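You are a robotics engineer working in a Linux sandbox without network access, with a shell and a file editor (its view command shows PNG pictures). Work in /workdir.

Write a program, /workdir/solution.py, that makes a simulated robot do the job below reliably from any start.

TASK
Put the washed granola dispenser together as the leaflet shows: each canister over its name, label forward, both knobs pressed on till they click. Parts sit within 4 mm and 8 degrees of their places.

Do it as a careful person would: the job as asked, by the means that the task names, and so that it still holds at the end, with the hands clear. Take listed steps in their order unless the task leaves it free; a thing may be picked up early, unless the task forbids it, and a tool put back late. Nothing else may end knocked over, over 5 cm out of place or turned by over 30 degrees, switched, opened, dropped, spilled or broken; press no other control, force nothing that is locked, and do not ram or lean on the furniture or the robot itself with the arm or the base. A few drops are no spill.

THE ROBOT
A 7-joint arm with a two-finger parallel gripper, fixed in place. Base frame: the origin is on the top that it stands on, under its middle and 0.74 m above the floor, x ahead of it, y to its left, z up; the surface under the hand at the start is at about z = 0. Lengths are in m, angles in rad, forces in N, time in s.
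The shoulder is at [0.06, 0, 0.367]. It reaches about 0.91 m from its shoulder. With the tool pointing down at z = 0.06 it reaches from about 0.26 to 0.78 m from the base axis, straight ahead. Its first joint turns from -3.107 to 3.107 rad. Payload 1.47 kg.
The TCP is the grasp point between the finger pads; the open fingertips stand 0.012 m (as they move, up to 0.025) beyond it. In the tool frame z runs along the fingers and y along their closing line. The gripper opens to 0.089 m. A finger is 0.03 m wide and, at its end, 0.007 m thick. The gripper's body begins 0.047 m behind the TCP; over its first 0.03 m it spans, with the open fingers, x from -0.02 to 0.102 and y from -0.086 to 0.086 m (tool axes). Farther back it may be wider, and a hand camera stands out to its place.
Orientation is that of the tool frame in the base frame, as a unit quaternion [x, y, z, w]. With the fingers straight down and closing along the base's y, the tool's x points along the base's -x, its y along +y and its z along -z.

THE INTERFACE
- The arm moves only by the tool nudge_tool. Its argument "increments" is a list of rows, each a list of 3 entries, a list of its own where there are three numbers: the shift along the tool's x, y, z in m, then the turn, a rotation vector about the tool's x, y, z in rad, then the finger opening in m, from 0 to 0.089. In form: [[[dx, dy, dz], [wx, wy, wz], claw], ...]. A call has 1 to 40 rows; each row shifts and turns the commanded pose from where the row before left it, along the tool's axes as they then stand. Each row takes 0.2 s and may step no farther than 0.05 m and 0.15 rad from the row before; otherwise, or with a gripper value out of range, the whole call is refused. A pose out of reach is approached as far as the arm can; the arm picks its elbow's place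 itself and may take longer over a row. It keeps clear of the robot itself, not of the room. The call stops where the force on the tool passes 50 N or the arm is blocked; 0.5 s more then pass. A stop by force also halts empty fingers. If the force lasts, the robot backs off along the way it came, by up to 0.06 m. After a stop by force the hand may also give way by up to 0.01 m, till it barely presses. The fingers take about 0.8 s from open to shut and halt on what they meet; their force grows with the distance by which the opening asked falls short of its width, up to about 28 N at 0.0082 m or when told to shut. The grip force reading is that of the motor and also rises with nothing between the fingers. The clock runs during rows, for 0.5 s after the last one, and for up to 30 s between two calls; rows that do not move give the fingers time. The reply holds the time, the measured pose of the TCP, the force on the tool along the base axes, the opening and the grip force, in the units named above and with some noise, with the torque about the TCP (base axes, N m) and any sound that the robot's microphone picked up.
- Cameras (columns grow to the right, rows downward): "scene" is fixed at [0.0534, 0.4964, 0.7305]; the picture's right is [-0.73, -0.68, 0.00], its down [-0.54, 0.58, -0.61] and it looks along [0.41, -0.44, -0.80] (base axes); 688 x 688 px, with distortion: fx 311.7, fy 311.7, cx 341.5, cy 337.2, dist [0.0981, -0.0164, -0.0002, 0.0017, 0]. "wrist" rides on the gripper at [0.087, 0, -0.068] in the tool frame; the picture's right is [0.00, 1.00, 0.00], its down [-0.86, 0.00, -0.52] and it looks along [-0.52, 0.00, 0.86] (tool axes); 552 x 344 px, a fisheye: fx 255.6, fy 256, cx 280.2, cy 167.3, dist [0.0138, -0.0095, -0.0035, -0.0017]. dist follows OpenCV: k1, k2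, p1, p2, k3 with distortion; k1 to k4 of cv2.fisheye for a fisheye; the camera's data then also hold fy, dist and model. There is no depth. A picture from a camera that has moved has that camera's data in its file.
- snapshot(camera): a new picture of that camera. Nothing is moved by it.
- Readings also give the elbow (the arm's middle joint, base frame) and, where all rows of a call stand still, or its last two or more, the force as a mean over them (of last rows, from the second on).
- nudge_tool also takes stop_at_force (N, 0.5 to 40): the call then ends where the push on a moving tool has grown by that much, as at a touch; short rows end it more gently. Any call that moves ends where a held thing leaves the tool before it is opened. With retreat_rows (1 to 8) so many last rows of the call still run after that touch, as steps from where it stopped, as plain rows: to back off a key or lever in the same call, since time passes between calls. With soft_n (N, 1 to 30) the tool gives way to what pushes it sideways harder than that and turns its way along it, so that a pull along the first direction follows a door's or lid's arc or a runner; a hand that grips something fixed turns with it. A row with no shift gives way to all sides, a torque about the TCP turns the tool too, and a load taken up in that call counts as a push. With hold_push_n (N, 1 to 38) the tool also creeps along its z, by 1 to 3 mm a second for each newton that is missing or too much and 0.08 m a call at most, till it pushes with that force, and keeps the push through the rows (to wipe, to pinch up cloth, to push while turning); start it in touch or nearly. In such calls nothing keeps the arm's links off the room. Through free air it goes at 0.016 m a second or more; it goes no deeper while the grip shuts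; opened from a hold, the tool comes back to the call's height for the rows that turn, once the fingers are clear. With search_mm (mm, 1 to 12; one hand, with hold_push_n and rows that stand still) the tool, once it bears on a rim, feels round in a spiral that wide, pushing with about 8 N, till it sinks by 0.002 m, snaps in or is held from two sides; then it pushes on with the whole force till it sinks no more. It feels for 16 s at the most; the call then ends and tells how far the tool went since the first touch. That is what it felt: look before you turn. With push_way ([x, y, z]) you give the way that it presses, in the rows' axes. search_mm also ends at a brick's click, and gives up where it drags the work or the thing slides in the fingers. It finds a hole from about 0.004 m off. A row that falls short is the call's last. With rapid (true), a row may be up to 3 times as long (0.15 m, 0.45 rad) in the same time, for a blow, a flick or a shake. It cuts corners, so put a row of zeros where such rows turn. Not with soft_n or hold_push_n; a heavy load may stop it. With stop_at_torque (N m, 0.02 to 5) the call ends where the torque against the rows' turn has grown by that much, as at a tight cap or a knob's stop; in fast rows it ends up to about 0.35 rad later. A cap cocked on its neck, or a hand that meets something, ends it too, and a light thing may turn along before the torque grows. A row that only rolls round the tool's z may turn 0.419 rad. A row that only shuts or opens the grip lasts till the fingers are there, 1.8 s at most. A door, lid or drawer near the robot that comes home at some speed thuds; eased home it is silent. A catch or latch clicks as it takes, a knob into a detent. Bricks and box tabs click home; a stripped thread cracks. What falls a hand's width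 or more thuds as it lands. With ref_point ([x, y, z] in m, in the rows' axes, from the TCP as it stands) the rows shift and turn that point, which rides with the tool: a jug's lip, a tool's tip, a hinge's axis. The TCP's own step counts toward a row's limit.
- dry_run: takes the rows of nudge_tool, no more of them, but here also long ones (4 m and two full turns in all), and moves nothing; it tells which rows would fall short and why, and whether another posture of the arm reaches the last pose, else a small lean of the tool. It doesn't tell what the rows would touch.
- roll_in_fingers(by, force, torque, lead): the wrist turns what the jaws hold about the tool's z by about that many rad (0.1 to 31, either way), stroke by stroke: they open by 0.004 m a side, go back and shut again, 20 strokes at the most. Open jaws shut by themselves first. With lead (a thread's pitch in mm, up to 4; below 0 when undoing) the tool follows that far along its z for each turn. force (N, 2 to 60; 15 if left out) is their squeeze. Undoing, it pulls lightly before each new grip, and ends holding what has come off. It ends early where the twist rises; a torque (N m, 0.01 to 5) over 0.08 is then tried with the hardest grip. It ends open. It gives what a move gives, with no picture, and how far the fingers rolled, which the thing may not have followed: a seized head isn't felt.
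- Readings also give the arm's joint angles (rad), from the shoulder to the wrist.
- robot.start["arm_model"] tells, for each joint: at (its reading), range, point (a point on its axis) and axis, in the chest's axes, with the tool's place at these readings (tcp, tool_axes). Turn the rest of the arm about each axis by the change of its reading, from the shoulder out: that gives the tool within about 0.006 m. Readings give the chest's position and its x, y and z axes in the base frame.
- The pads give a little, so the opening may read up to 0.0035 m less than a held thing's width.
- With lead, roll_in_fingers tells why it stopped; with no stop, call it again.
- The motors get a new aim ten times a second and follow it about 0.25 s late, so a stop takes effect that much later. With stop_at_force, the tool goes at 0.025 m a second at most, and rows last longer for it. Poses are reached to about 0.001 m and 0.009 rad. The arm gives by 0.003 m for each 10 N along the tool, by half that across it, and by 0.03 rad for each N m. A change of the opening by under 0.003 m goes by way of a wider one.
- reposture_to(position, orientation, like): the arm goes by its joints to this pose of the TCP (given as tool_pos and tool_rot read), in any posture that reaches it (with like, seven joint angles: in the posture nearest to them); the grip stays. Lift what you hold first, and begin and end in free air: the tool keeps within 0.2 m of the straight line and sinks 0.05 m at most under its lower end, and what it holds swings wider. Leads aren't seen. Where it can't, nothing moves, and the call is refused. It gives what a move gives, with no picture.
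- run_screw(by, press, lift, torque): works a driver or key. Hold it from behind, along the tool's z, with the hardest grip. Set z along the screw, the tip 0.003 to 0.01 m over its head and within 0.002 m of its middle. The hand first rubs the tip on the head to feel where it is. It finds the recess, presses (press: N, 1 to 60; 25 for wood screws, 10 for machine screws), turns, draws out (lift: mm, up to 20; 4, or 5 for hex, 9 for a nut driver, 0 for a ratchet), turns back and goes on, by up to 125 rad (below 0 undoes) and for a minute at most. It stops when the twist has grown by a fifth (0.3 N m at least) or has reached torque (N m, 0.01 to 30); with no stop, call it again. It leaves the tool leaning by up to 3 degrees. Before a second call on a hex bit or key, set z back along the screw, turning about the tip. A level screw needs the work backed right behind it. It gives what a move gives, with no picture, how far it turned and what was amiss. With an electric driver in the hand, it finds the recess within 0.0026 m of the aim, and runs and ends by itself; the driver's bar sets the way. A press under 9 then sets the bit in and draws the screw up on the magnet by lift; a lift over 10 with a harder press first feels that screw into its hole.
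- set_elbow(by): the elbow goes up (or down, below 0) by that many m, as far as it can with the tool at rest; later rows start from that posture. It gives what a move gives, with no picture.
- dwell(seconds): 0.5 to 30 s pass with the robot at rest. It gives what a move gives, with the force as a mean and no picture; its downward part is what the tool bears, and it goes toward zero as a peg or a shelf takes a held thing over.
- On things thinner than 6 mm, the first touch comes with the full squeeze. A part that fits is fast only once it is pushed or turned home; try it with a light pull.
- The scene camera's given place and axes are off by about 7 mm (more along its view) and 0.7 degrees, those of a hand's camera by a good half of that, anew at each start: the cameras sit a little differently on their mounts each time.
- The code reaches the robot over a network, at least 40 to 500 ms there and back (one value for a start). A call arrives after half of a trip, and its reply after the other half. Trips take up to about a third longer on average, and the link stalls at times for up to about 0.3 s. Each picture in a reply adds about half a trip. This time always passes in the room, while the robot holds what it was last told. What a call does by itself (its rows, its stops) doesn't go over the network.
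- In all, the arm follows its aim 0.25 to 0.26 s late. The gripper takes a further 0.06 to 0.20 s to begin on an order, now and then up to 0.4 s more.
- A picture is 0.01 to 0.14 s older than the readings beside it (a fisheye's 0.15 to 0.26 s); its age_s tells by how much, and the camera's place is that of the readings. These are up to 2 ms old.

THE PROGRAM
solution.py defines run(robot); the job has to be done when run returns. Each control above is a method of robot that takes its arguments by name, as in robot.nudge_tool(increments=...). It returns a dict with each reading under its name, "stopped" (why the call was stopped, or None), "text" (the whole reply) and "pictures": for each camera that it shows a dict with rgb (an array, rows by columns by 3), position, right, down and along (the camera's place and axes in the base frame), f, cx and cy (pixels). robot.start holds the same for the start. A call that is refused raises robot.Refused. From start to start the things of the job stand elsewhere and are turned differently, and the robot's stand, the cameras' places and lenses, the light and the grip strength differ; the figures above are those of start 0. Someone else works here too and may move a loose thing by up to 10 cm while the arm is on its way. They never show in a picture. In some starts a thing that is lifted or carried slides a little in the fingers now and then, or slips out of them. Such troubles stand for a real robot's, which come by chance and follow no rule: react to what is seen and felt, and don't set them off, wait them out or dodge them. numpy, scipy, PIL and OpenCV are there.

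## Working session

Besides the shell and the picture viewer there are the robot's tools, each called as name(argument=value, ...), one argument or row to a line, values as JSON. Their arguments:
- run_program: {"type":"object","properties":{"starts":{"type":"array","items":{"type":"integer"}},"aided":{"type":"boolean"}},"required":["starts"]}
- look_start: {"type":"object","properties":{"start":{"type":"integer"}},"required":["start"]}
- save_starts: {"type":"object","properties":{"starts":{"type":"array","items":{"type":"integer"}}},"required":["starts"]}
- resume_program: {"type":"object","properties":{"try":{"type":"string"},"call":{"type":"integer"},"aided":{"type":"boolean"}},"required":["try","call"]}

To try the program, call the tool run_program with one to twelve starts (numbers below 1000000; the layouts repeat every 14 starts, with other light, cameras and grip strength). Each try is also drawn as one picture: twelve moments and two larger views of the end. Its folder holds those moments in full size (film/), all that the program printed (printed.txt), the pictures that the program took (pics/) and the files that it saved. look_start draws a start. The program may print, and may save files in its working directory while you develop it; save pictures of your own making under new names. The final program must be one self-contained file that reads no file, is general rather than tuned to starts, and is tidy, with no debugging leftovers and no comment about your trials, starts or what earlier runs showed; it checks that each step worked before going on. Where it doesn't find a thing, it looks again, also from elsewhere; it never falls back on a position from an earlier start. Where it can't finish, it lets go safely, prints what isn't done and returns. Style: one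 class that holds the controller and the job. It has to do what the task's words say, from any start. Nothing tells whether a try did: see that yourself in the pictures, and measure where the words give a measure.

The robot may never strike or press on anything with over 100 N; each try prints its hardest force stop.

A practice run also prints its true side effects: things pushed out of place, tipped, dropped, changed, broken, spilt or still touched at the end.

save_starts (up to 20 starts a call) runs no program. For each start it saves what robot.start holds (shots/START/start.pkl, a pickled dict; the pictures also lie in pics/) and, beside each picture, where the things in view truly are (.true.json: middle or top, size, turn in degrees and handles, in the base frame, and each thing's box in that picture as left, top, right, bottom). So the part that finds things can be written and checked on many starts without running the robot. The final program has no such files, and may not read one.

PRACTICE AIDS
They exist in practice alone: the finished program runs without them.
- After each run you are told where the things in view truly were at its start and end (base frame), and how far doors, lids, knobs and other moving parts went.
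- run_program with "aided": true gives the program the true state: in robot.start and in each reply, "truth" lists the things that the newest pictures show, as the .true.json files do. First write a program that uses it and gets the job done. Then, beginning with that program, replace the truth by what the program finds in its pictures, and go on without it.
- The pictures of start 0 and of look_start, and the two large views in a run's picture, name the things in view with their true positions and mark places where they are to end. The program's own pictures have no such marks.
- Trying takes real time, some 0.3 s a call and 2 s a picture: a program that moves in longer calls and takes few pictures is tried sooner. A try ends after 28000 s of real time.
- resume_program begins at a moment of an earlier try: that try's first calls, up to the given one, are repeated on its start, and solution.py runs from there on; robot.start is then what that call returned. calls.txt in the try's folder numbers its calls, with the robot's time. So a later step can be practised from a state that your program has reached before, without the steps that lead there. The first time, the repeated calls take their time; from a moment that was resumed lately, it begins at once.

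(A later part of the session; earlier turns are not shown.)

```bash
cd /workdir && cat src/b_vision.py
```

```text
# ---------------------------------------------------------------- how the things look

def ring(half_x, half_y, z, corner=0.0, centre=(0, 0), steps=4):
    """Corners of a level rectangle in mm, rounded by the radius `corner`."""
    points = []
    for k, (sx, sy) in enumerate(((1, 1), (-1, 1), (-1, -1), (1, -1))):
        for angle in (k + np.linspace(0, 1, steps + 1 if corner else 1)) * np.pi / 2:
            points.append([centre[0] + sx * (half_x - corner) + corner * np.cos(angle),
                           centre[1] + sy * (half_y - corner) + corner * np.sin(angle), z])
    return np.array(points)


def square(half, z, corner=0.0):
    return ring(half, half, z, corner)


def disc(radius, z):
    return ring(radius, radius, z, radius, steps=6)


def block(*limits):
    return np.array(list(product(*np.reshape(limits, (3, 2)))), float)


def turned(points, axis, angle):
    return transform(pose(turn=axis * angle), points)


def walls(*levels, corner=0.0):
    """The four walls of a square tube with levels (inner half, outer half, height)."""
    points = np.vstack([outline for inner, outer, z in levels
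                        for outline in (square(inner, z), square(outer, z, corner))])
    wall = points[points[:, 0] > np.abs(points[:, 1]) - 1e-6]
    return [turned(wall, Z, k * np.pi / 2) for k in range(4)]


def upright(half_x, y, low, high):
    """Corners of a rectangle that faces the front."""
    return np.array([[-half_x, y, low], [half_x, y, low], [half_x, y, high], [-half_x, y, high]], float)


def planes_of(corners):
    return np.unique(ConvexHull(corners).equations.round(6), axis=0)


def stacked(solids):
    """The planes of convex solids as one array, and where each solid's planes begin."""
    return np.concatenate(solids), np.cumsum([0] + [len(planes) for planes in solids[:-1]])


def facing(model, eyes, chosen=slice(None)):
    """Which edge points can show as edges from eyes given in the thing's frame."""
    first, second = (eyes @ faces.T > (faces * model.points[chosen]).sum(axis=1)
                     for faces in model.faces[:, chosen])
    return (first ^ second) | (((first & second) | model.clear) & ~model.smooth[chosen])


def make_model(solids, marks=(), shade=(), colour=None, clear=False, spacing=3.0):
    """Edge points of a thing made of convex solids (given by their corners, in mm).

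    `marks` are printed outlines with the way they face, `shade` are solids that only hide,
    and `colour` names a colour and points that show it. A clear thing hides nothing."""
    lines = [(a, b, way, way) for outline, way in marks for a, b in zip(outline, np.roll(outline, 1, axis=0))]
    for corners in solids:
        hull = ConvexHull(corners)
        for k, neighbours in enumerate(hull.neighbors):
            for other in neighbours[neighbours > k]:
                if hull.equations[k, :3] @ hull.equations[other, :3] < 0.999:
                    a, b = hull.points[np.intersect1d(hull.simplices[k], hull.simplices[other])]
                    lines.append((a, b, hull.equations[k, :3], hull.equations[other, :3]))
    samples = [(a + (b - a) * (k + 0.5) / count, unit(b - a), first, second) for a, b, first, second in lines
               for count in [round(np.linalg.norm(b - a) / spacing + 0.05)] for k in range(count)]
    points, tangents, first, second = np.array(samples, float).transpose(1, 0, 2)
    bend = (first * second).sum(axis=1)
    printed, smooth = bend > 0.9995, (bend > 0.9) & (bend <= 0.9995)
    planes, starts = stacked([planes_of(corners) for corners in (*solids, *shade)])
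    out = unit(first + second)
    angles = np.linspace(0, 2 * np.pi, 16, endpoint=False)[:, None, None] + 0.1
    around = points + 0.3 * (np.cos(angles) * out + np.sin(angles) * np.cross(out, tangents))
    buried = (np.maximum.reduceat(around @ planes[:, :3].T + planes[:, 3], starts, axis=2) < 0).any(axis=2)
    share = buried.mean(axis=0)
    keep = printed | np.where(smooth, ~buried[0], (np.abs(share - 0.5) > 0.04) & (share < 0.9))
    model = SimpleNamespace(
        points=points[keep] * MM, tangents=tangents[keep], faces=np.stack([first, second])[:, keep],
        smooth=smooth[keep], clear=clear, corners=np.concatenate(solids) * MM,
        solids=[planes_of(corners * MM) for corners in (shade if clear else (*solids, *shade))], colour=colour)
    random = np.random.default_rng(0)
    shows = facing(model, unit(random.normal(size=(100, 3)) + Z)).mean(axis=0)
    model.order = np.argsort(random.random(len(shows)) / (shows + 0.02))
    return model


def prism(*outlines):
    return np.vstack(outlines)


def stand_model():
    solids = [prism(ring(144.3, 72.9, 0.6, 8), ring(144.3, 72.9, 10.9, 8))]
    marks, shade = [], [block(-17, 17, 35, 66, 0, 122), block(-98, 98, 32, 52, 106, 122)]
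    for x in (-CUP_X / MM, CUP_X / MM):
        cup = [*walls((31.2, 33.3, 101.3), (31.2, 33.3, 134.8)), *walls((26, 31.2, 101.3), (26, 31.2, 113.8)),
               block(-16, 16, 31.2, 33.3, 134.8, 158.6)]
        solids += [corners + (x, CUP_Y / MM, 0) for corners in cup]
        shade.append(block(x - 45, x + 45, -53.5, 38.4, 10, 13))
        marks += [(ring(45.1, 46.2, 13.3, centre=(x, -7.6)), Z), (upright(30, -35.6, 101.8, 127.4) + X * x, -Y)]
        marks += [(ring(36, 2, 13.3, centre=(x, 12 * k - 43.6)), Z) for k in range(7)]
    return make_model(solids, marks, shade, spacing=5)


def housing_model():
    inner, outer, top = 26.15, 28.9, 50.1
    solids = [block(side * inner, side * outer, -outer, outer, 0, top) for side in (-1, 1)]
    for wall in ((inner, outer), (-inner, -outer)):
        solids.append(block(-inner, inner, *wall, 0, 21))
        for side in (-1, 1):
            solids.append(block(side * 4.6, side * inner, *wall, 21, 37.6))
            solids.append(prism(block(side * 4.6, side * inner, *wall, 37.6, 37.6),
                                block(side * 8, side * inner, *wall, top, top)))
    return make_model(solids)


def wheel_model():
    vanes = [turned(block(4, 21.9, -23.9, 23.9, -0.8, 0.8), Y, k * np.pi / 3) for k in range(6)]
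    shaft, hub = (turned(prism(disc(radius, front), disc(radius, back)), X, -np.pi / 2)
                  for radius, front, back in ((3.5, -49.3, 29.5), (6, -23.9, 23.9)))
    return make_model([*vanes, shaft], shade=[hub], colour=("red", ring(8, 16, 0)))


MODELS = {
    "stand": stand_model(),
    "table": make_model([block(-650, 650, -348, 348, -20, 0)], spacing=12),
    "leaflet": make_model([np.array([[x, y, z] for x in (-210, 210) for y, z in ((0, 0), (142, 264), (142, 260))])],
                          spacing=12),
    "spout": make_model([*walls((24.4, 28.85, 28.5), (24.4, 28.85, 38.4), corner=3),
                         *walls((14.4, 16.3, 0), (24.4, 25.4, 28.5), corner=1)], colour=("dark", square(17, 30))),
    "housing": housing_model(),
    "wheel": wheel_model(),
    "knob": make_model([prism(disc(17.45, 1), *[disc(14.45 + 3 * np.cos(bend), 18.6 + 3 * np.sin(bend))
                                                  for bend in np.linspace(0, np.pi / 2, 5)])],
                       [(disc(11.2, 21.8), Z)], colour=("dark", disc(14, 10)), spacing=2.5),
    "canister": make_model([prism(square(51.75, 48.6, 7), square(51.75, 135.3, 7)),
                            prism(square(51.75, 48.6, 7), square(26, 12.4, 2)),
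                            prism(square(31.85, 0), square(31.85, 12.6))],
                           [(upright(40, -52.3, 70.2, 115.1), -Y), (square(49.6, 135.3, 5), Z)],
                           colour=("label", upright(28, -52, 78, 107)), clear=True, spacing=5),
    "lid": make_model([prism(square(52.85, 7.8, 8.5), square(52.85, 10.4, 8.5)),
                       prism(square(48.4, 0, 6.8), square(48.4, 7.8, 6.8)), prism(disc(11.9, 10.4), disc(11.9, 30.7))],
                      colour=("dark", square(32, 8))),
}


# In how many turns a thing looks nearly the same, and the score that it mostly gets when it is there.
LOOK_ALIKE = {"stand": 2, "housing": 4, "wheel": 2, "canister": 4}
USUAL_SCORE = {"table": 0.5, "stand": 0.75, "leaflet": 0.5,
               "spout": 0.55, "housing": 0.65, "wheel": 0.7, "knob": 0.68, "canister": 0.52, "lid": 0.72}


def middle_of(kind):
    return np.zeros(3) if kind == "wheel" else Z * MODELS[kind].corners[:, 2].max() / 2


def resting(kind, *turns):
    """A pose in which a part lies on the table, its middle over the origin; turns are in degrees."""
    place = np.eye(4)
    for axis, degrees in turns:
        place = pose(turn=axis * np.radians(degrees)) @ place
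    low = transform(place, MODELS[kind].corners)[:, 2].min()
    return shifted(place, -transform(place, middle_of(kind)) * (1, 1, 0) - Z * low * (bool(turns) or kind == "wheel"))


# The ways in which each part can lie: the upright one first.
RESTS = {kind: [resting(kind)] + [resting(kind, *turns) for turns in others] for kind, others in {
    "table": [], "stand": [], "leaflet": [],
    "wheel": [[(X, -70.6)]],
    "spout": [[(Y, 66.2)], [(Y, 180)]],
    "housing": [[(X, 90)], [(Y, 90)], [(X, 180)]],
    "knob": [[(Y, 90)], [(Y, 180)]],
    "canister": [[(Z, 90 * k), (X, 90)] for k in range(4)] + [[(X, 180)]],
    "lid": [[(X, 154.4)], [(Z, 45), (X, 161.5)], [(X, 180)]]}.items()}


# ---------------------------------------------------------------- pictures

FIELD = 1.03
DIRECTIONS = 8


def camera_pose(picture):
    return pose_from_axes(picture["position"], unit(picture["right"]), unit(picture["down"]), unit(picture["along"]))


def contrast_weight(contrast):
    """From 0 for grain to 1 for a clear edge; `contrast` is the relative change for each pixel."""
    contrast = np.maximum(contrast - 0.008, 0)
    return contrast / (contrast + 0.02)


def edge_maps(rgb):
    """For each direction, how near each pixel is to an edge that runs square to it."""
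    image = np.log(cv2.GaussianBlur(rgb, (0, 0), 0.8) + 20)
    dx, dy = (cv2.Sobel(image, cv2.CV_32F, *order, scale=1 / 8) for order in ((1, 0), (0, 1)))
    angles = np.arange(DIRECTIONS) * np.pi / DIRECTIONS
    slopes = [np.sqrt(((dx * float(np.cos(a)) + dy * float(np.sin(a))) ** 2).mean(axis=2)) for a in angles]
    maps = []
    for k, angle in enumerate(angles):
        line = np.zeros((3, 3), np.uint8)
        column, row = round(np.cos(angle)), round(np.sin(angle))
        line[1 + row, 1 + column] = line[1 - row, 1 - column] = 1
        crest = slopes[k] >= cv2.dilate(slopes[k], line)
        thin = crest * contrast_weight(slopes[k] - 1.3 * slopes[k - DIRECTIONS // 2])
        maps.append(np.max([share * cv2.dilate(thin, cv2.getStructuringElement(cv2.MORPH_ELLIPSE, (size, size)))
                            for size, share in ((1, 1), (3, 0.9), (5, 0.65), (7, 0.3))], axis=0))
    return (255 * np.array(maps)).astype(np.uint8)


def make_view(picture, tool, opening, mount_error):
    rgb = picture["rgb"].astype(np.float32)
    hand = np.concatenate([finger_boxes(opening), palm_boxes(opening)[:4]]) + np.array([[-1.5], [1.5]]) * MM
    return SimpleNamespace(
        rgb=rgb, edges=edge_maps(rgb), given=camera_pose(picture), camera=camera_pose(picture) @ mount_error,
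        focal=(float(picture["f"]), float(picture["fy"])), dist=[float(k) for k in picture["dist"]],
        centre=(float(picture["cx"]), float(picture["cy"])), tool=tool, hand=box_solids(hand))


def box_solids(solids):
    return [np.column_stack([np.vstack([np.eye(3), -np.eye(3)]), np.concatenate([-high, low])])
            for low, high in solids]


def pixels_of(view, x, y, z):
    """Columns and rows of points in the camera's frame, and whether they are in the picture."""
    radius = np.sqrt(x * x + y * y) + 1e-9
    angle = np.minimum(np.arctan2(radius, z), 1.3)
    squared, (k1, k2, k3, k4) = angle * angle, view.dist[:4]
    scale = angle * (1 + squared * (k1 + squared * (k2 + squared * (k3 + squared * k4)))) / radius
    column, row = x * scale * view.focal[0] + view.centre[0], y * scale * view.focal[1] + view.centre[1]
    height, width = view.rgb.shape[:2]
    return column, row, (angle < FIELD) & (column > 4) & (column < width - 5) & (row > 4) & (row < height - 5)


def project(view, points):
    column, row, inside = pixels_of(view, *transform(inverse(view.camera), points).T)
    return np.stack([column, row], axis=-1), inside


def hidden(points, eye, place, solids):
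    """Which points are hidden from the eye by convex solids that stand at a pose."""
    if not len(solids) or not len(points):
        return np.zeros(len(points), bool)
    planes, starts = stacked(solids)
    points, eye = transform(inverse(place), points), transform(inverse(place), eye)
    outside = points @ planes[:, :3].T + planes[:, 3] + 0.15 * MM
    rate = unit(eye - points) @ planes[:, :3].T + 1e-12
    reach = -outside / rate
    enter = np.maximum(np.maximum.reduceat(np.where(rate < 0, reach, -np.inf), starts, axis=1), 0)
    leave = np.minimum.reduceat(np.where(rate > 0, reach, np.inf), starts, axis=1)
    return ((leave > enter) & (enter < np.linalg.norm(eye - points, axis=1, keepdims=True))).any(axis=1)


def in_sight(view, points, others):
    """Which points the picture shows, past the hand, the robot's foot and other things."""
    seen = project(view, points)[1]
    screens = [(view.tool, view.hand), (np.eye(4), box_solids(PEDESTAL))]
    for place, solids in screens + [(thing.pose, MODELS[thing.kind].solids) for thing in others]:
        seen[seen] = ~hidden(points[seen], view.camera[:3, 3], place, solids)
    return seen


def visible_edges(view, kind, place, others):
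    """Indices of the edge points of a thing that a picture shows."""
    model, eye = MODELS[kind], view.camera[:3, 3]
    chosen = np.flatnonzero(facing(model, transform(inverse(place), eye)))
    points = transform(place, model.points[chosen])
    clear = (points[:, 2] > -0.002) & ~hidden(points, eye, place, model.solids)
    return chosen[clear][in_sight(view, points[clear], others)]


def edge_scores(view, kind, places, chosen):
    """For many poses: the summed evidence of the chosen edge points, and how many could show."""
    model = MODELS[kind]
    local = (inverse(view.camera).astype(np.float32)[:3] @ places).transpose(1, 0, 2)
    x, y, z = local @ np.vstack([model.points[chosen].T, np.ones(len(chosen))]).astype(np.float32)
    dx, dy, dz = local[..., :3] @ model.tangents[chosen].T.astype(np.float32)
    column, row, inside = pixels_of(view, x, y, z)
    distance = np.sqrt(x * x + y * y + z * z)
    receding = (dz + (x * dx + y * dy + z * dz) / distance) / (z + distance + 1e-6)
    direction = np.arctan2(dx - x * receding, y * receding - dy) * (DIRECTIONS / np.pi) + (DIRECTIONS + 0.5)
    height, width = view.rgb.shape[:2]
    index = ((direction.astype(np.int32) % DIRECTIONS * height + (row + 0.5).astype(np.int32)) * width
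             + (column + 0.5).astype(np.int32))
    shown = inside & facing(model, -(local[..., :3] * local[..., 3:]).sum(axis=0), chosen)
    return (view.edges.take(index, mode="clip") * shown).sum(axis=1) / 255, shown.sum(axis=1)


def nearest_edges(view, pixels, normals, reach):
    """How far along each normal the likeliest edge lies, in pixels, and its weight."""
    steps = np.arange(-reach - 2.5, reach + 2.6, 0.25)
    profile = 0
    for side in (-1, 0, 1):
        grid = pixels[:, None] + steps[:, None] * normals[:, None] + side * (normals[:, None, ::-1] * (1, -1))
        profile = profile + cv2.remap(view.rgb, grid.astype(np.float32), None, cv2.INTER_CUBIC) / 3
    slope = 4 * np.sqrt((gaussian_filter1d(profile, 2.5, axis=1, order=1) ** 2).mean(axis=2))
    weight = contrast_weight(slope / (profile.mean(axis=2) + 20))
    crest = (slope > np.roll(slope, 1, axis=1)) & (slope >= np.roll(slope, -1, axis=1)) & (np.abs(steps) <= reach)
    best = np.clip((crest * weight * np.exp(-(steps / reach) ** 2)).argmax(axis=1), 1, len(steps) - 2)
    each = np.arange(len(best))
    before, top, after = (slope[each, best + k] for k in (-1, 0, 1))
    fraction = np.clip(0.5 * (before - after) / np.minimum(before - 2 * top + after, -1e-9), -0.5, 0.5)
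    return steps[best] + 0.25 * fraction, weight[each, best] * crest[each, best]


def freedom(axes, shifts, turns, pivot):
    """Likely small motions, as twists: shifts along and turns about the columns of `axes` through a pivot."""
    axes = np.asarray(axes)[:3, :3].T
    return np.vstack([np.hstack([np.reshape(shifts, (-1, 1)) * axes, np.zeros((3, 3))]),
                      np.reshape(turns, (-1, 1)) * np.hstack([np.cross(pivot, axes), axes])])


CAMERA_PLAY = freedom(np.eye(3), [0.005] * 3, [0.008] * 3, np.zeros(3))


def twisted(twists):
    """The motions (4 x 4) of twists."""
    generators = generators_of(twists)
    motion = term = np.eye(4)
    for k in range(1, 10):
        term = term @ generators / k
        motion = motion + term
    return motion


def refine(views, things, freedoms, others=(), camera_freedom=None, reaches=(3, 2.5, 2, 1.5, 1.5)):
    """Moves things within their freedoms till their edges meet those in the pictures.

    Each thing gets its new pose, a score from 0 to 1 and the number of its edge points that
    were in sight. With `camera_freedom` the camera's seat is fitted too, and its change returned."""
    bases = [*freedoms, np.zeros((6, 6)) if camera_freedom is None else camera_freedom]
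    starts, cameras = [thing.pose for thing in things], [view.camera for view in views]
    amounts = np.zeros((len(bases), 6))
    for turn, reach in enumerate(reaches):
        if turn in (0, 2):
            chosen = [[visible_edges(view, thing.kind, thing.pose, [t for t in (*things, *others) if t is not thing])
                       for view in views] for thing in things]
        rows, offsets, weights = [np.zeros((0, amounts.size))], [[]], [[]]
        for k, thing in enumerate(things):
            model, evidence = MODELS[thing.kind], 0
            for view, indices in zip(views, chosen[k]):
                if len(indices) < 4:
                    continue
                points = transform(thing.pose, model.points[indices])
                pixels = project(view, points)[0]
                slopes = np.stack([project(view, points + 1e-5 * axis)[0] - pixels for axis in np.eye(3)], 2) / 1e-5
                along = (slopes @ (model.tangents[indices] @ thing.pose[:3, :3].T)[..., None])[..., 0]
                normals = unit(along[:, ::-1] * (1, -1))
                offset, weight = nearest_edges(view, pixels, normals, reach)
                pull = (normals[:, None] @ slopes)[:, 0]
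                row = np.zeros((len(indices), len(bases), 6))
                row[:, k] = np.hstack([pull, np.cross(points, pull)]) @ bases[k].T
                pull, points = pull @ view.camera[:3, :3], transform(inverse(view.camera), points)
                row[:, -1] = -np.hstack([pull, np.cross(points, pull)]) @ bases[-1].T
                rows.append(row.reshape(len(row), -1))
                offsets.append(offset)
                weights.append(weight)
                evidence += (weight * np.exp(-0.5 * offset ** 2)).sum()
            thing.seen = sum(len(indices) for indices in chosen[k])
            thing.score = evidence / (thing.seen + 10)
        rows, offsets, weights = np.concatenate(rows), np.concatenate(offsets), np.concatenate(weights)
        step = np.zeros(amounts.size)
        for _ in range(4):
            trust = weights / (1 + ((offsets - rows @ step) / (0.3 * reach)) ** 2)
            step = np.linalg.solve(rows.T * trust @ rows + np.eye(amounts.size),
                                   rows.T @ (trust * offsets) - amounts.ravel())
        amounts += step.reshape(amounts.shape)
        motions = [twisted(amount @ basis) for amount, basis in zip(amounts, bases)]
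        for thing, start, motion in zip(things, starts, motions):
            thing.pose = motion @ start
        for view, camera in zip(views, cameras):
            view.camera = camera @ motions[-1]
    return twisted(amounts[-1] @ bases[-1])


def colours_at(views, points, others):
    """Mean log colour (red, green, blue) at points, over the pictures that show them, near ones first."""
    total, weight = np.zeros(3), 1e-9
    for view in views:
        seen = points[in_sight(view, points, others)]
        if len(seen):
            pixels = project(view, seen)[0]
            column, row = np.rint(pixels).astype(int).T
            area = cv2.contourArea(cv2.convexHull(pixels.astype(np.float32)))
            total, weight = total + area * np.log(view.rgb[row, column] + 10).mean(axis=0), weight + area
    return total / weight


def tint(views, thing, others):
    """How clearly, from 0 to 1, a thing shows the colour that it should."""
    name, points = MODELS[thing.kind].colour
    red, green, blue = colours_at(views, transform(thing.pose, points * MM), others)
    if name == "dark":
        around = transform(pose(thing.pose[:3, 3] * (1, 1, 0)), disc(1.9 * size_of(thing.kind) / MM, 0) * MM)
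        clear = (colours_at(views, around, others)[1] - green - 0.3) / 0.4
    else:
        clear = (red - green - 0.2) / 0.3 if name == "red" else (green - blue) / 0.2
    return float(np.clip(clear, 0, 1))


def sift(views, kind, places, stages, sight=None, order=None):
    """Sifts poses by their edges in stages of (edge points used, poses kept), and gives the best first.

    `sight` tells for each picture which of the poses it shows, `order` which edge points to use."""
    places, kept, first = np.asarray(places, np.float32), np.arange(len(places)), 0
    evidence, shown = np.zeros(len(places)), np.zeros(len(places))
    for count, keep in stages:
        for k, view in enumerate(views):
            chosen = (MODELS[kind].order if order is None else order[k])[first:count]
            batch = kept if sight is None else kept[sight[k][kept]]
            for part in np.array_split(batch, len(batch) * len(chosen) // 16000 + 1):
                found, tried = edge_scores(view, kind, places[part], chosen)
                evidence[part] += found
                shown[part] += tried
        kept, first = kept[np.argsort(-evidence[kept] / (shown[kept] + 0.25 * count + 1e-3))[:keep]], count
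    return kept


def new_thing(kind, place):
    return SimpleNamespace(kind=kind, pose=place, score=0.0, seen=0, moves=0)


def size_of(kind):
    return np.linalg.norm(MODELS[kind].points - middle_of(kind), axis=1).mean()


def on_table(place, shift=0.004, turn=0.08, lift=0.0, tilt=0.0):
    return freedom(np.eye(3), (shift, shift, lift), (tilt, tilt, turn), place[:3, 3])


def likeness(thing):
    """About 1 for a thing that is there, under 0.6 for one that is not."""
    return thing.score / USUAL_SCORE[thing.kind]


def fit_near(views, kind, starts, steps, counts, play, others, tries=1):
    """The best fit from a grid of poses round each start: `counts` times each twist of `steps`, both ways.

    The likeliest few poses are refined within the freedom `play`."""
    amounts = np.array(list(product(*[range(-count, count + 1) for count in counts])))
    amounts = amounts[np.argsort(np.abs(amounts).sum(axis=1), kind="stable")]
    motions, shuffle, fits = twisted(amounts @ steps), np.random.default_rng(0).permutation, []
    for start in starts:
        order = [shuffle(visible_edges(view, kind, start, others)) for view in views]
        ranked = sift(views, kind, motions @ start, ((50, len(motions) // 8 + 20), (400, 300)), order=order)
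        for _ in range(tries):
            if len(ranked):
                fits.append(new_thing(kind, motions[ranked[0]] @ start))
                refine(views, fits[-1:], [play], others, reaches=(3, 2.5, 2, 1.5, 1.5) if play.any() else ())
                ranked = ranked[np.abs(amounts[ranked] - amounts[ranked[0]]).max(axis=1) > 2]
    return max(fits, key=likeness)


def rolls_of(kind, place):
    """The poses in which a part may be when its axis is at a pose: a wheel's vanes may stand at any turn."""
    return [place @ pose(turn=Y * np.radians(roll)) for roll in ((0, -12, 12, -24, 24) if kind == "wheel" else (0,))]


def fit_on_table(views, kind, place, step, others):
    """Fits a thing from a rough pose, in each of the turns in which it looks nearly the same."""
    loose = 0.0 if abs(place[2, 2]) > 0.999 else 1.0
    play, variants = on_table(place, lift=0.001 * loose, tilt=0.03 * loose), []
    rough = fit_near(views, kind, [place], on_table(place, step / 3, step / 3 / size_of(kind)),
                     (3, 3, 0, 0, 0, 0 if kind == "knob" and not loose else 3), 0 * play, others)
    for spin in spins(LOOK_ALIKE.get(kind, 1))[:LOOK_ALIKE.get(kind, 1) // SYMMETRY[kind] or 1]:
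        thing = new_thing(kind, rough.pose @ spin)
        refine(views, [thing], [play], others, reaches=(2.5, 2, 1.5))
        if MODELS[kind].colour:
            thing.score *= 0.5 + 0.5 * tint(views, thing, others)
        variants.append(thing)
    return max(variants, key=lambda thing: thing.score)


def find(views, kind, cells, step, others, rests=None, yaws=None, tries=4):
    """The likeliest things of a kind that lie over the given table points, best first."""
    radius, turns = size_of(kind), []
    for rest in rests or RESTS[kind][:1]:
        low, high = yaws or (0, 2 * np.pi / (SYMMETRY[kind] if abs(rest[2, 2]) > 0.999 else 1))
        count = int((high - low) * radius / (1.3 * step)) + 1
        turns += [pose(turn=Z * yaw) @ rest for yaw in np.linspace(low, high, count, endpoint=False)]
    sight = np.array([in_sight(view, cells + Z * (0.015 + middle_of(kind)[2]), others) for view in views])
    cells, sight, left = cells[sight.any(axis=0)], sight[:, sight.any(axis=0)], [np.zeros((0, 4, 4))]
    for turn in turns if len(cells) else ():
        places = shifted(np.tile(turn.astype(np.float32), (len(cells), 1, 1)), cells)
        left.append(places[sift(views, kind, places, ((20, len(cells) // 12 + 50), (80, 60)), sight)])
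    left, found = np.concatenate(left).astype(float), []
    middles = left[:, :3, :3] @ middle_of(kind) + left[:, :3, 3]
    order = sift(views, kind, left, ((400, len(left)),), [in_sight(view, middles + Z * 0.015, others) for view in views])
    while len(order) and len(found) < tries:
        found.append(fit_on_table(views, kind, left[order[0]], step, others))
        order = order[np.linalg.norm(middles[order] - middles[order[0]], axis=1) > max(0.6 * radius, 0.015)]
    return sorted(found, key=lambda thing: -thing.score)


def calibrate(views, stand, others):
    """Fits the stand and the camera's true seat on the hand to the pictures, and gives that seat's error."""
    corners, sightings = box_points(HULLS["stand"][:3], 1), []
    for view in views:
        seen = fit_near([view], "stand", [stand.pose], on_table(stand.pose, 0.0025, 0.015, lift=0.005),
                        (6, 6, 3, 0, 0, 2), on_table(stand.pose, lift=0.004, tilt=0.01), others)
        if seen.score > 0.5 and seen.seen > 400:
            sightings.append((view.camera, transform(inverse(view.camera) @ seen.pose, corners)))

    def gaps(amounts):
        error, place = twisted(amounts[:6] @ CAMERA_PLAY), twisted(amounts[6:] @ on_table(stand.pose)) @ stand.pose
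        misses = [transform(camera @ error, points) - transform(place, corners) for camera, points in sightings]
        return np.concatenate([np.ravel(misses) / 0.004, amounts])

    best = least_squares(gaps, np.zeros(12), loss="soft_l1").x
    stand.pose = twisted(best[6:] @ on_table(stand.pose)) @ stand.pose
    for view in views:
        view.camera = view.camera @ twisted(best[:6] @ CAMERA_PLAY)
    refine(views, [stand], [on_table(stand.pose)], others, CAMERA_PLAY, reaches=(3, 3, 2.5, 2, 1.5, 1.5))
    return inverse(views[0].given) @ views[0].camera


def redness(views, points, others):
    red, green, _ = colours_at(views, points, others)
    return red - green


def table_grid(place, half_x, half_y, step):
    """Points on the table round a pose."""
    xs, ys = (np.arange(-half, half + step / 2, step) for half in (half_x, half_y))
    grid = np.stack(np.meshgrid(xs, ys, [0.0]), axis=-1).reshape(-1, 3)
    return transform(pose(place[:3, 3] * (1, 1, 0), Z * yaw_of(place)), grid)
```

```bash
cd /workdir && sed -n 1,430p src/c_job.py
```

```text
# ---------------------------------------------------------------- the controller and the job

class Assembler:
    """Finds the stand and the parts, and fits the parts in the leaflet's order.

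    A step that goes wrong raises RuntimeError; the job then takes stock and tries again."""

    def __init__(self, robot):
        self.robot = robot
        self.reading = robot.start
        self.arm = arm_from(robot.start)
        self.opening = FULL_OPENING
        self.mount = inverse(self.tool) @ camera_pose(robot.start["pictures"]["wrist"])
        self.mount_error = np.eye(4)
        self.random = np.random.default_rng(0)
        self.unexplored_height = HULLS["leaflet"][..., 2].max()
        self.table = self.stand = self.held = None
        self.things = []
        self.fitted = {}
        self.red_side = None
        self.clicked = False
        self.lost_at = []
        self.mirages = []
        self.tried_grasps = []
        self.unchecked = []

    # ---- moving

    @property
    def tool(self):
        return pose(self.reading["tool_pos"], Rotation.from_quat(self.reading["tool_rot"]).as_rotvec())

    @property
    def joints(self):
        return np.array(self.reading["joint angles"])

    def heed(self, reading):
        """Keeps a reply, and checks that a held part is still there. False if the call was stopped."""
        self.reading = reading
        self.clicked |= bool(re.search(r"heard:.*(snap|click)", reading["text"]))
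        if self.held and "left the tool" in str(reading["stopped"]):
            self.reading = self.robot.nudge_tool(increments=[[[0, 0, 0], [0, 0, 0], 0]] * 3)
        if self.held and self.reading["opening"] < 0.4 * self.held.site.width:
            lost, self.held = self.held, None
            self.forget(lost, self.tool)
            raise RuntimeError(f"the {lost.kind} slipped out of the fingers")
        return not reading["stopped"]

    def send(self, rows, **options):
        return all(self.heed(self.robot.nudge_tool(increments=rows[first:first + 40], **options))
                   for first in range(0, len(rows), 40))

    def move(self, target, step=0.02, touch=None):
        """Goes straight to a pose; with `touch` (N) it ends at a contact. False if stopped."""
        start = self.tool
        shift, turn = target[:3, 3] - start[:3, 3], turn_of(inverse(start) @ target)
        count = int(max(np.linalg.norm(shift) / step, np.linalg.norm(turn) / min(0.12, 8 * step))) + 1
        rows = []
        for k in range(count):
            axes = (start @ pose(turn=turn * k / count))[:3, :3]
            rows.append([(shift @ axes / count).tolist(), (turn / count).tolist(), self.opening])
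        return self.send(rows, **({"stop_at_force": touch} if touch else {}))

    def feel_way(self, target, step=0.004):
        """Goes to a pose where things are close; False if something is in the way."""
        return self.move(target, step, touch=4) or self.move(target, 0.001, touch=4)

    def settle(self, target):
        """Takes out what is left of the error after a move through free air."""
        for _ in range(4):
            distance, angle = gap_between(self.tool, target)
            if distance < 0.0004 and angle < 0.004:
                break
            self.move(target, 0.004)

    def grip(self, opening):
        self.opening = float(np.clip(opening, 0, FULL_OPENING))
        self.send([[[0, 0, 0], [0, 0, 0], self.opening]] * 3)

    def travel(self, route, target):
        """Goes through postures to a pose: by the joints in the open, and feeling its way where things are close."""
        if route is None:
            raise RuntimeError("there is no clear way")
        legs = list(zip(route, route[1:]))
        while legs:
            path = np.linspace(*legs.pop(0), 9)
            tools, room = self.room_along(path)
            places, tight = tools[:, :3, 3], room.min() < 0.012
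            if (np.linalg.norm(places[4] - (places[0] + places[8]) / 2) > (0.002 if tight else 0.035)
                    or tight and np.linalg.norm(places[8] - places[0]) > 0.05):
                legs = [(path[0], path[4]), (path[4], path[8])] + legs
                continue
            tool = tools[-1] if legs else target
            try:
                arrived = self.feel_way(tool) if tight else self.heed(self.robot.reposture_to(
                    position=tool[:3, 3].tolist(), like=path[-1].tolist(),
                    orientation=Rotation.from_matrix(tool[:3, :3]).as_quat().tolist()))
            except self.robot.Refused:
                arrived = all(self.move(step) for step in (*tools[2:-1:2], tool))
            if not arrived or gap_between(self.tool, tool)[0] > 0.015:
                raise RuntimeError("the arm was stopped on its way")

    # ---- planning

    def clearance(self, joints, tools, opening, load=None, spare_fingers=(), spare_load=(), absent=()):
        """For each posture, the room beyond the least allowed around the arm, the hand and a load.

        `load` is (kind, pose or poses in the tool's frame). The fingers or the load may touch the table
        and the things in `spare_fingers` or `spare_load`; the things in `absent` are not there."""
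        centres, radii = arm_spheres(self.arm, joints)
        palm, fingers = (transform_each(tools, points) for points in hand_points(round(opening, 3)))
        bodies = [(centres, radii + 0.008, ()), (palm, 0.006, ()), (fingers, 0.001, spare_fingers)]
        if load:
            bodies.append((transform_each(tools @ load[1], HULL_POINTS[load[0]]), 0.003, spare_load))
        things = [new_thing("pedestal", np.eye(4))] + without(self.things, self.held, *absent)
        corners = [transform(thing.pose, HULL_CORNERS[thing.kind]) for thing in things]
        low, high = np.array([(points.min(axis=0), points.max(axis=0)) for points in corners]).transpose(1, 0, 2)
        room = np.full(len(tools), OPEN_ROOM)
        for points, margin, spared in bodies:
            x, y, z = np.ascontiguousarray(points.transpose(2, 0, 1))
            column = np.hypot(x - self.arm.points[0, 0], y - self.arm.points[0, 1]) - BASE_COLUMN_RADIUS
            distance = np.minimum(np.maximum(column, np.abs(z - 0.27) - 0.17), z - self.unexplored_height + (0.02 if spared else 0))
            if self.table:
                distance = np.minimum(distance, TABLE_HALF_Y - (points - self.table.pose[:3, 3]) @ self.table.pose[:3, 1])
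            reach = np.max(margin) + OPEN_ROOM
            nears = np.all([(along.min(axis=1) < high[:, k, None] + reach) & (along.max(axis=1) > low[:, k, None] - reach)
                            for k, along in enumerate((x, y, z))], axis=0)
            for thing, near in zip(things, nears):
                if near.any() and without([thing], *spared):
                    distance[near] = np.minimum(distance[near], distance_to_boxes(points[near], thing.pose, HULLS[thing.kind]))
            room = np.minimum(room, (distance - margin).min(axis=1))
        return room

    def room_along(self, joints):
        """The tool's poses at some postures, and the room around the robot and what it holds."""
        tools, load = forward(self.arm, joints)[0], self.held and (self.held.kind, self.held.in_hand)
        return tools, self.clearance(joints, tools, max(self.opening, self.reading["opening"]), load)

    def climb_out(self, posture):
        """Postures that lead step by step from a tight place up into the open."""
        steps = [posture]
        for size in np.geomspace(0.03, 0.12, 12):
            tries = steps[-1] + size * self.random.normal(size=(80, 7)) * (0.5, 0.5, 0, 0.7, 1, 1, 1)
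            tools, room = self.room_along(tries)
            merit = room + 0.4 * tools[:, 2, 3] - 0.003 * posture_cost(self.arm, tries)
            steps.append(tries[(merit - (joint_room(self.arm, tries).min(axis=1) < 0.07)).argmax()])
        return steps[1:]

    def route_to(self, goal):
        """Postures that lead to the posture `goal`: a short way with room to spare, or None."""
        def penalty(first, second):
            path = np.linspace(first, second, int(np.abs(second - first).max() / 0.04) + 3)
            for postures in (path[3::6], path)[len(path) < 12:]:
                tools, room = self.room_along(postures)
                from_ends = np.linalg.norm(tools[:, None, :3, 3] - ends[:, :3, 3], axis=2)
                wanted = np.minimum((end_room - 0.004 + 0.2 * from_ends).min(axis=1), OPEN_ROOM)
                if (room < np.minimum(wanted - 0.1 * from_ends.min(axis=1), 0.008)).any():
                    return np.inf
            overhang = -self.table_margin((tools @ self.held.in_hand)[:, :3, 3]).min() if self.held else -1
            return 150 * max((wanted - room).max(), 0) + 20 * max(overhang + 0.03, 0)

        pair = np.array([self.joints, goal])
        ends, end_room = self.room_along(pair)
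        if penalty(*pair) < 0.2:
            return list(pair)
        steps = [Z * 0.04, Z * 0.1, Z * 0.2, Z * 0.3]
        lifted = [shifted(end, step) for end in ends for step in (*steps, -0.06 * end[:3, 2], -0.12 * end[:3, 2])]
        lifted, reached = solve_joints(self.arm, np.array(lifted), np.repeat(pair, len(lifted) // 2, axis=0))
        high = [(turn, shoulder, 0, elbow, 0, elbow - shoulder, roll) for turn in np.linspace(*pair[:, 0], 3)
                for roll in pair[:, 6] for shoulder, elbow in ((-0.5, 1.9), (-0.1, 1.5))]
        shares = np.clip(self.random.uniform(-0.3, 1.3, (400, 1)), 0, 1)
        scatter = self.random.normal(size=(400, 7)) * (0.3, 0.35, 0, 0.3, 0.3, 0.4, 0.2) - (0, 0.35, 0, 0.1, 0, 0, 0)
        nodes = np.vstack([lifted[reached], high, pair[0] + shares * (pair[1] - pair[0]) + scatter])
        tools, room = self.room_along(nodes)
        usable = ((room > 0.015) & (joint_room(self.arm, nodes).min(axis=1) > 0.1) & (nodes[:, 3] > 0.4)
                  & (nodes[:, 3] < max(*pair[:, 3], 2.3)) & (tools[:, 2, 2] < ends[:, 2, 2].max() + 0.3))
        nodes = np.vstack([pair, *[self.climb_out(end) for end in pair[end_room < 0.02]], nodes[usable][:120]])
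        lengths = 0.4 + np.linalg.norm((nodes[:, None] - nodes) * (1, 1.5, 1, 1, 0.5, 0.5, 0.2), axis=2)
        checked, failures = np.zeros(lengths.shape, bool), np.zeros(len(nodes))
        for _ in range(1500):
            before, order = dijkstra(lengths, indices=1, return_predecessors=True)[1], [0]
            if before[0] < 0:
                break
            while order[-1] != 1:
                order.append(before[order[-1]])
            open_legs = [(a, b) for a, b in zip(order, order[1:]) if not checked[a, b]]
            if not open_legs:
                return list(nodes[order])
            a, b = max(open_legs, key=lambda leg: failures[list(leg)].sum())
            lengths[a, b] = lengths[b, a] = lengths[a, b] + penalty(nodes[a], nodes[b])
            checked[a, b] = checked[b, a] = True
            failures[[a, b]] += np.isinf(lengths[a, b])
        return None

    def rate_paths(self, paths, opening, load=None, **spared):
        """Costs of short tool paths (candidates x points x 4 x 4) and the postures at their ends.

        Each begins at the work and leads away from it; the load counts from its second point on."""
        joints, good = solve_joints(self.arm, paths[:, 0])
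        cost, room = np.zeros(len(paths)), np.full(len(paths), np.inf)
        for k in range(paths.shape[1]):
            if k and good.any():
                onward, reached = solve_joints(self.arm, paths[good, k], joints[good], rounds=10)
                reached &= np.abs(onward - joints[good]).max(axis=1) < 0.7
                joints[good] = onward
                good[good] = reached
            if not good.any():
                break
            carried = (load[0], np.broadcast_to(load[1], (len(paths), 4, 4))[good]) if load and k else None
            cost = np.maximum(cost, posture_cost(self.arm, joints))
            room[good] = np.minimum(room[good], self.clearance(joints[good], paths[good, k], opening, carried, **spared))
            good &= room > 0
        return np.where(good, cost + 1.5 * np.clip(1 - room / 0.012, 0, 1) ** 2, np.inf), joints

    def plan_look(self, point, distance, slants, avoid):
        """The easiest pose and posture in which the hand camera faces a point, away from other viewpoints."""
        cameras, cost = [], []
        for slant in slants:
            for bearing, roll in product(spins(8 if slant else 1), spins(8)):
                turn = bearing @ pose(turn=X * (np.pi + slant)) @ roll
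                cameras.append(shifted(turn, point - distance * turn[:3, 2]))
                cost.append(3 * abs(slant - slants[0]))
        cameras = np.array(cameras)
        tools = cameras @ inverse(self.mount)
        rated, joints = self.rate_paths(tools[:, None], self.opening)
        cost = (cost + rated + 0.25 * np.abs(joints - self.joints).sum(axis=1) + 2 * (1 + tools[:, 2, 2])
                + 3 * (self.clearance(joints, tools, self.opening) < OPEN_ROOM) + 3 * np.maximum(np.abs(joints[:, 0]) - 1.4, 0))
        for view in avoid:
            apart = np.linalg.norm(cameras[:, :3, 3] - view.camera[:3, 3], axis=1)
            cost += 8 * np.maximum(1 - apart / (0.6 * distance), 0)
        best = cost.argmin()
        return SimpleNamespace(cost=cost[best], tool=tools[best], joints=joints[best])

    def rate_table_work(self, thing, tools, in_hand, site):
        """For tool poses that take a part or set it down: the cost and the best ways out, empty and loaded."""
        closing, back = tools[:, :3, 1], -tools[:, :3, 2]
        up = unit(Z - closing * closing[:, 2:])
        level = unit(back - up * (back * up).sum(axis=1, keepdims=True))
        outward = unit((tools[:, :3, 3] - self.arm.points[0]) * (1, 1, 0))
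        around = [self.stand, *self.fitted.values()] if thing is not self.held and self.on_stand(thing) else []
        spared = dict(spare_fingers=[thing], spare_load=[thing, *around], absent=[thing] if thing is self.held else [])
        opening, in_hand = min(site.width + SLACK, FULL_OPENING), np.broadcast_to(in_hand, tools.shape)
        plans = [SimpleNamespace(cost=cost) for cost in self.rate_paths(tools[:, None], opening, **spared)[0]]
        for name, rise, ways in (("empty", up, [up, back] if site.on_rim else [up, back, level]),
                                 ("loaded", Z, [Z, back, level, outward])):
            best = [SimpleNamespace(cost=np.inf, joints=self.joints) for _ in tools]
            for length, (way, extra) in product((0.06, 0.04), zip(ways, (0, 0.05, 0.6, 0.6))):
                extra += length < 0.06
                live = np.flatnonzero([np.isfinite(plan.cost) and found.cost > plan.cost + extra + 0.4
                                       for plan, found in zip(plans, best)])
                if len(live):
                    load = (thing.kind, in_hand[live]) if name == "loaded" else None
                    paths = way_out(tools, rise, way, length)[live]
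                    costs, postures = self.rate_paths(paths, site.width if load else opening, load, **spared)
                    for k, cost, path, joints in zip(live, costs + extra, paths, postures):
                        if cost < best[k].cost:
                            best[k] = SimpleNamespace(cost=cost, path=path, joints=joints)
            for plan, found in zip(plans, best):
                plan.cost = max(plan.cost, found.cost)
                setattr(plan, name, found)
        return plans

    def plan_grasp(self, thing, floors_at, grasp_cost, onward_cost):
        """The cheapest way to take a part, counting what is to be done with it; None if there is none."""
        best, height = SimpleNamespace(cost=np.inf), self.level_at(thing)
        for site in GRIP_SITES[thing.kind]:
            options = [(cost + grasp_cost(site.unroll @ grasp), place @ grasp, inverse(grasp))
                       for place in thing.pose @ np.array(spins(SYMMETRY[thing.kind]))
                       for grasp, cost in grasps_at(site, [*floors_at(site), level_under(place, height)])]
            options, onward = sorted(options, key=lambda option: option[0]), {}
            while options and options[0][0] < best.cost:
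                (costs, tools, in_hands), options = map(np.array, zip(*options[:60])), options[60:]
                plans = self.rate_table_work(thing, tools, in_hands, site)
                for plan, cost, tool, in_hand in zip(plans, costs, tools, in_hands):
                    plan.cost += cost + sum(np.abs((tool - tried) * (1, 1, 1, 20)).max() < 0.3 for tried in self.tried_grasps)
                    plan.site, plan.in_hand = site, in_hand
                for plan in sorted(plans, key=lambda plan: plan.cost):
                    if plan.cost < best.cost:
                        key = plan.in_hand.tobytes()
                        if key not in onward:
                            onward[key] = onward_cost(plan.in_hand, site)
                        plan.cost += onward[key]
                        best = min(best, plan, key=lambda plan: plan.cost)
        return best if np.isfinite(best.cost) else None

    def plan_fit(self, kind, side, in_hand, site, absent=()):
        """The best way to bring a held part to its seat: its cost, the symmetry used, the hover pose."""
        seat, turns = self.seat(kind, side), np.array(spins(SYMMETRY[kind])) @ site.unroll
        tools = seat @ turns @ inverse(in_hand)
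        first = self.release_height(kind, tools[0], site.width) + 0.002
        paths = np.stack([shifted(tools, seat[:3, 2] * (first + d)) for d in (0, 0.03, HOVER[kind])], axis=1)
        stack = [self.stand] + [part for (_, at), part in self.fitted.items() if at == side]
        inside = [self.fitted["housing", side]] if kind == "wheel" else []
        cost, joints = self.rate_paths(paths, site.width + RELEASE, (kind, in_hand),
                                       spare_fingers=inside, spare_load=stack, absent=absent)
        if kind == "knob":
            cost += 2 * np.abs(tools[:, 2, 1]) + (1 + tools[:, 2, 2])
        best = cost.argmin()
        return SimpleNamespace(cost=cost[best], spin=turns[best], hover=paths[best, -1], joints=joints[best])

    def plan_take_and_fit(self, thing, side):
        return self.plan_grasp(thing, lambda site: site.floors, lambda grasp: fitting_cost(thing.kind, grasp),
                               lambda in_hand, site: self.plan_fit(thing.kind, side, in_hand, site, [thing]).cost)

    def free_spots(self, thing):
        """A few places on the table, with their costs, where a part has room and is easy to take again."""
        cells = table_grid(self.table.pose, TABLE_HALF_X, TABLE_HALF_Y, 0.02)
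        size = np.linalg.norm(HULL_POINTS[thing.kind][:, :2], axis=1).max()
        room = np.minimum(self.table_margin(cells), distance_to_boxes(cells + Z * 0.07, np.eye(4), PEDESTAL)) - 0.03
        for other in without(self.things, thing):
            tall = any(transform(part.pose, HULL_CORNERS[part.kind])[:, 2].max() > 0.07 for part in (thing, other))
            room = np.minimum(room, distance_to_boxes(cells + Z * 0.03, other.pose, HULLS[other.kind]) - 0.03 * tall)
        if thing.kind == "canister":
            room = np.minimum(room, distance_to_boxes(cells, self.stand.pose, KNOB_ROOM))
        radius = np.linalg.norm(cells, axis=1)
        cost = (3 * np.clip(1 - (room - size) / 0.06, 0, 2) ** 2 + 15 * np.maximum(np.abs(radius - 0.48) - 0.1, 0)
                + 2 * np.linalg.norm(cells - thing.pose[:3, 3], axis=1))
        cost[(room < size) | (np.linalg.norm((cells - thing.pose[:3, 3])[:, :2], axis=1) < 0.04 * thing.moves)] = np.inf
        spots = []
        while len(spots) < 4 and np.isfinite(cost.min()):
            spots.append((cells[cost.argmin()], cost.min()))
            cost[np.linalg.norm(cells - spots[-1][0], axis=1) < 0.07] = np.inf
        return spots

    def plan_put(self, thing, rest, in_hand, site, spots):
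        """The best way to set a held part down so that it lies like `rest`."""
        if not spots:
            return SimpleNamespace(cost=np.inf)
        places = np.array([shifted(spin @ rest, spot) for spot, _ in spots for spin in spins(12)])
        plans = self.rate_table_work(thing, places @ inverse(in_hand), in_hand, site)
        for plan, place, extra in zip(plans, places, np.repeat([extra for _, extra in spots], 12)):
            plan.cost += extra + 0.1 * np.abs(plan.loaded.joints - self.joints).sum()
            plan.cost += 1 - place[:3, 1] @ self.stand.pose[:3, 1] if thing.kind == "wheel" else 0
            plan.place = place
        return min(plans, key=lambda plan: plan.cost)

    def plan_move(self, thing):
        """A way to take a part so that it can be set down in the open, upright or nearer to it."""
        spots = self.free_spots(thing)
        for rest in sorted(RESTS[thing.kind], key=lambda rest: -rest[2, 2]):
            if rest[2, 2] > min(thing.pose[2, 2] + 0.3, 0.99):
                plan = self.plan_grasp(thing, lambda site: [level_under(rest)], lambda grasp: 1 + (rest @ grasp)[2, 2],
                                       lambda in_hand, site: self.plan_put(thing, rest, in_hand, site, spots).cost)
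                if plan:
                    return plan
        return None

    # ---- what is known

    def loose(self):
        return [thing for thing in without(self.things, *self.fitted.values()) if thing.kind in STEPS]

    def missing(self):
        return [kind for kind in STEPS if sum(thing.kind == kind for thing in self.things) < 2]

    def forget(self, thing, last_place):
        self.things = without(self.things, thing)
        self.lost_at.append(last_place[:3, 3] * (1, 1, 0))

    def unfit(self, thing):
        self.fitted = {place: part for place, part in self.fitted.items() if part is not thing}

    def table_margin(self, points):
        """How far inside the table's edge points lie."""
        return ((TABLE_HALF_X, TABLE_HALF_Y) - np.abs(transform(inverse(self.table.pose), points)[:, :2])).min(axis=1)

    def on_stand(self, thing):
        return transform(thing.pose, HULL_POINTS[thing.kind])[:, 2].min() > 0.07

    def level_at(self, thing):
        """The height of what the fingers would meet beside a part."""
        lowest = transform(thing.pose, MODELS[thing.kind].corners)[:, 2].min()
        return CUP_RIM if self.on_stand(thing) else max(lowest, 0.0)

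    def seat(self, kind, side):
        """Where a part is to end; its z points back along the way in."""
        support = self.fitted.get((SUPPORTS.get(kind), side))
        if support:
            return support.pose @ inverse(SEATS[support.kind]) @ SEATS[kind]
        return self.stand.pose @ pose((side * CUP_X, CUP_Y, 0)) @ SEATS[kind]

    @staticmethod
    def release_height(kind, tool, width):
        """How far over its seat a part is let go: the fingers on a spout or a wheel end at the cup's rim."""
        if kind not in ("spout", "wheel"):
            return 0.0
        return max(CUP_RIM + 0.001 - transform(tool, box_points(finger_boxes(width), 0.05))[:, 2].min(), 0.0)

    # ---- looking

    def look(self):
        self.heed(self.robot.dwell(seconds=0.5))
        picture = self.robot.snapshot(camera="wrist")["pictures"]["wrist"]
        return make_view(picture, self.tool, self.reading["opening"], self.mount_error)

    def look_at(self, point, distance, slants=(0, 0.3, 0.6), avoid=()):
        """A list with a new picture of a point, or an empty one if the camera can't get there."""
        plan = self.plan_look(point, distance, slants, avoid)
        route = self.route_to(plan.joints) if np.isfinite(plan.cost) else None
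        if route is None:
            return []
        self.travel(route, plan.tool)
        return [self.look()]

    def find_stand(self):
        """Looks all round from high up till the stand is seen, and gives the pictures."""
        cells = table_grid(np.eye(4), 0.85, 0.85, 0.008)
        cells = cells[np.abs(np.linalg.norm(cells, axis=1) - 0.55) < 0.3]
        place, views, guesses = self.tool[:3, 3], [], []
        self.move(shifted(self.tool, Z * max(0.36 - place[2], 0)))
        for swing in (0, -0.5, 0.5):
            bearing = np.arctan2(place[1], place[0]) + swing
            above = np.array([0.4 * np.cos(bearing), 0.4 * np.sin(bearing), 0.41])
            self.move(shifted(self.tool, above - self.tool[:3, 3]))
            for angle in np.array([3, 1, -1, -3]) * np.copysign(np.pi / 4, self.joints[6]):
                self.move(self.tool @ pose(turn=Z * (angle - self.joints[6])))
                views.append(self.look())
                guesses += find(views[-1:], "stand", cells, 0.008, [], tries=2)
            stand = max(guesses, key=lambda guess: guess.score * min(guess.seen, 1000), default=None)
            if stand and likeness(stand) > 0.7:
                self.mount_error = calibrate(views, stand, [])
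                self.stand = fit_on_table(views, "stand", stand.pose, 0.003, [])
                self.things = [self.stand]
                return views
        raise RuntimeError("the stand is nowhere to be seen")

    def find_furniture(self, views):
        """Finds the table, whose far edge meets the wall, and the leaflet on it."""
```

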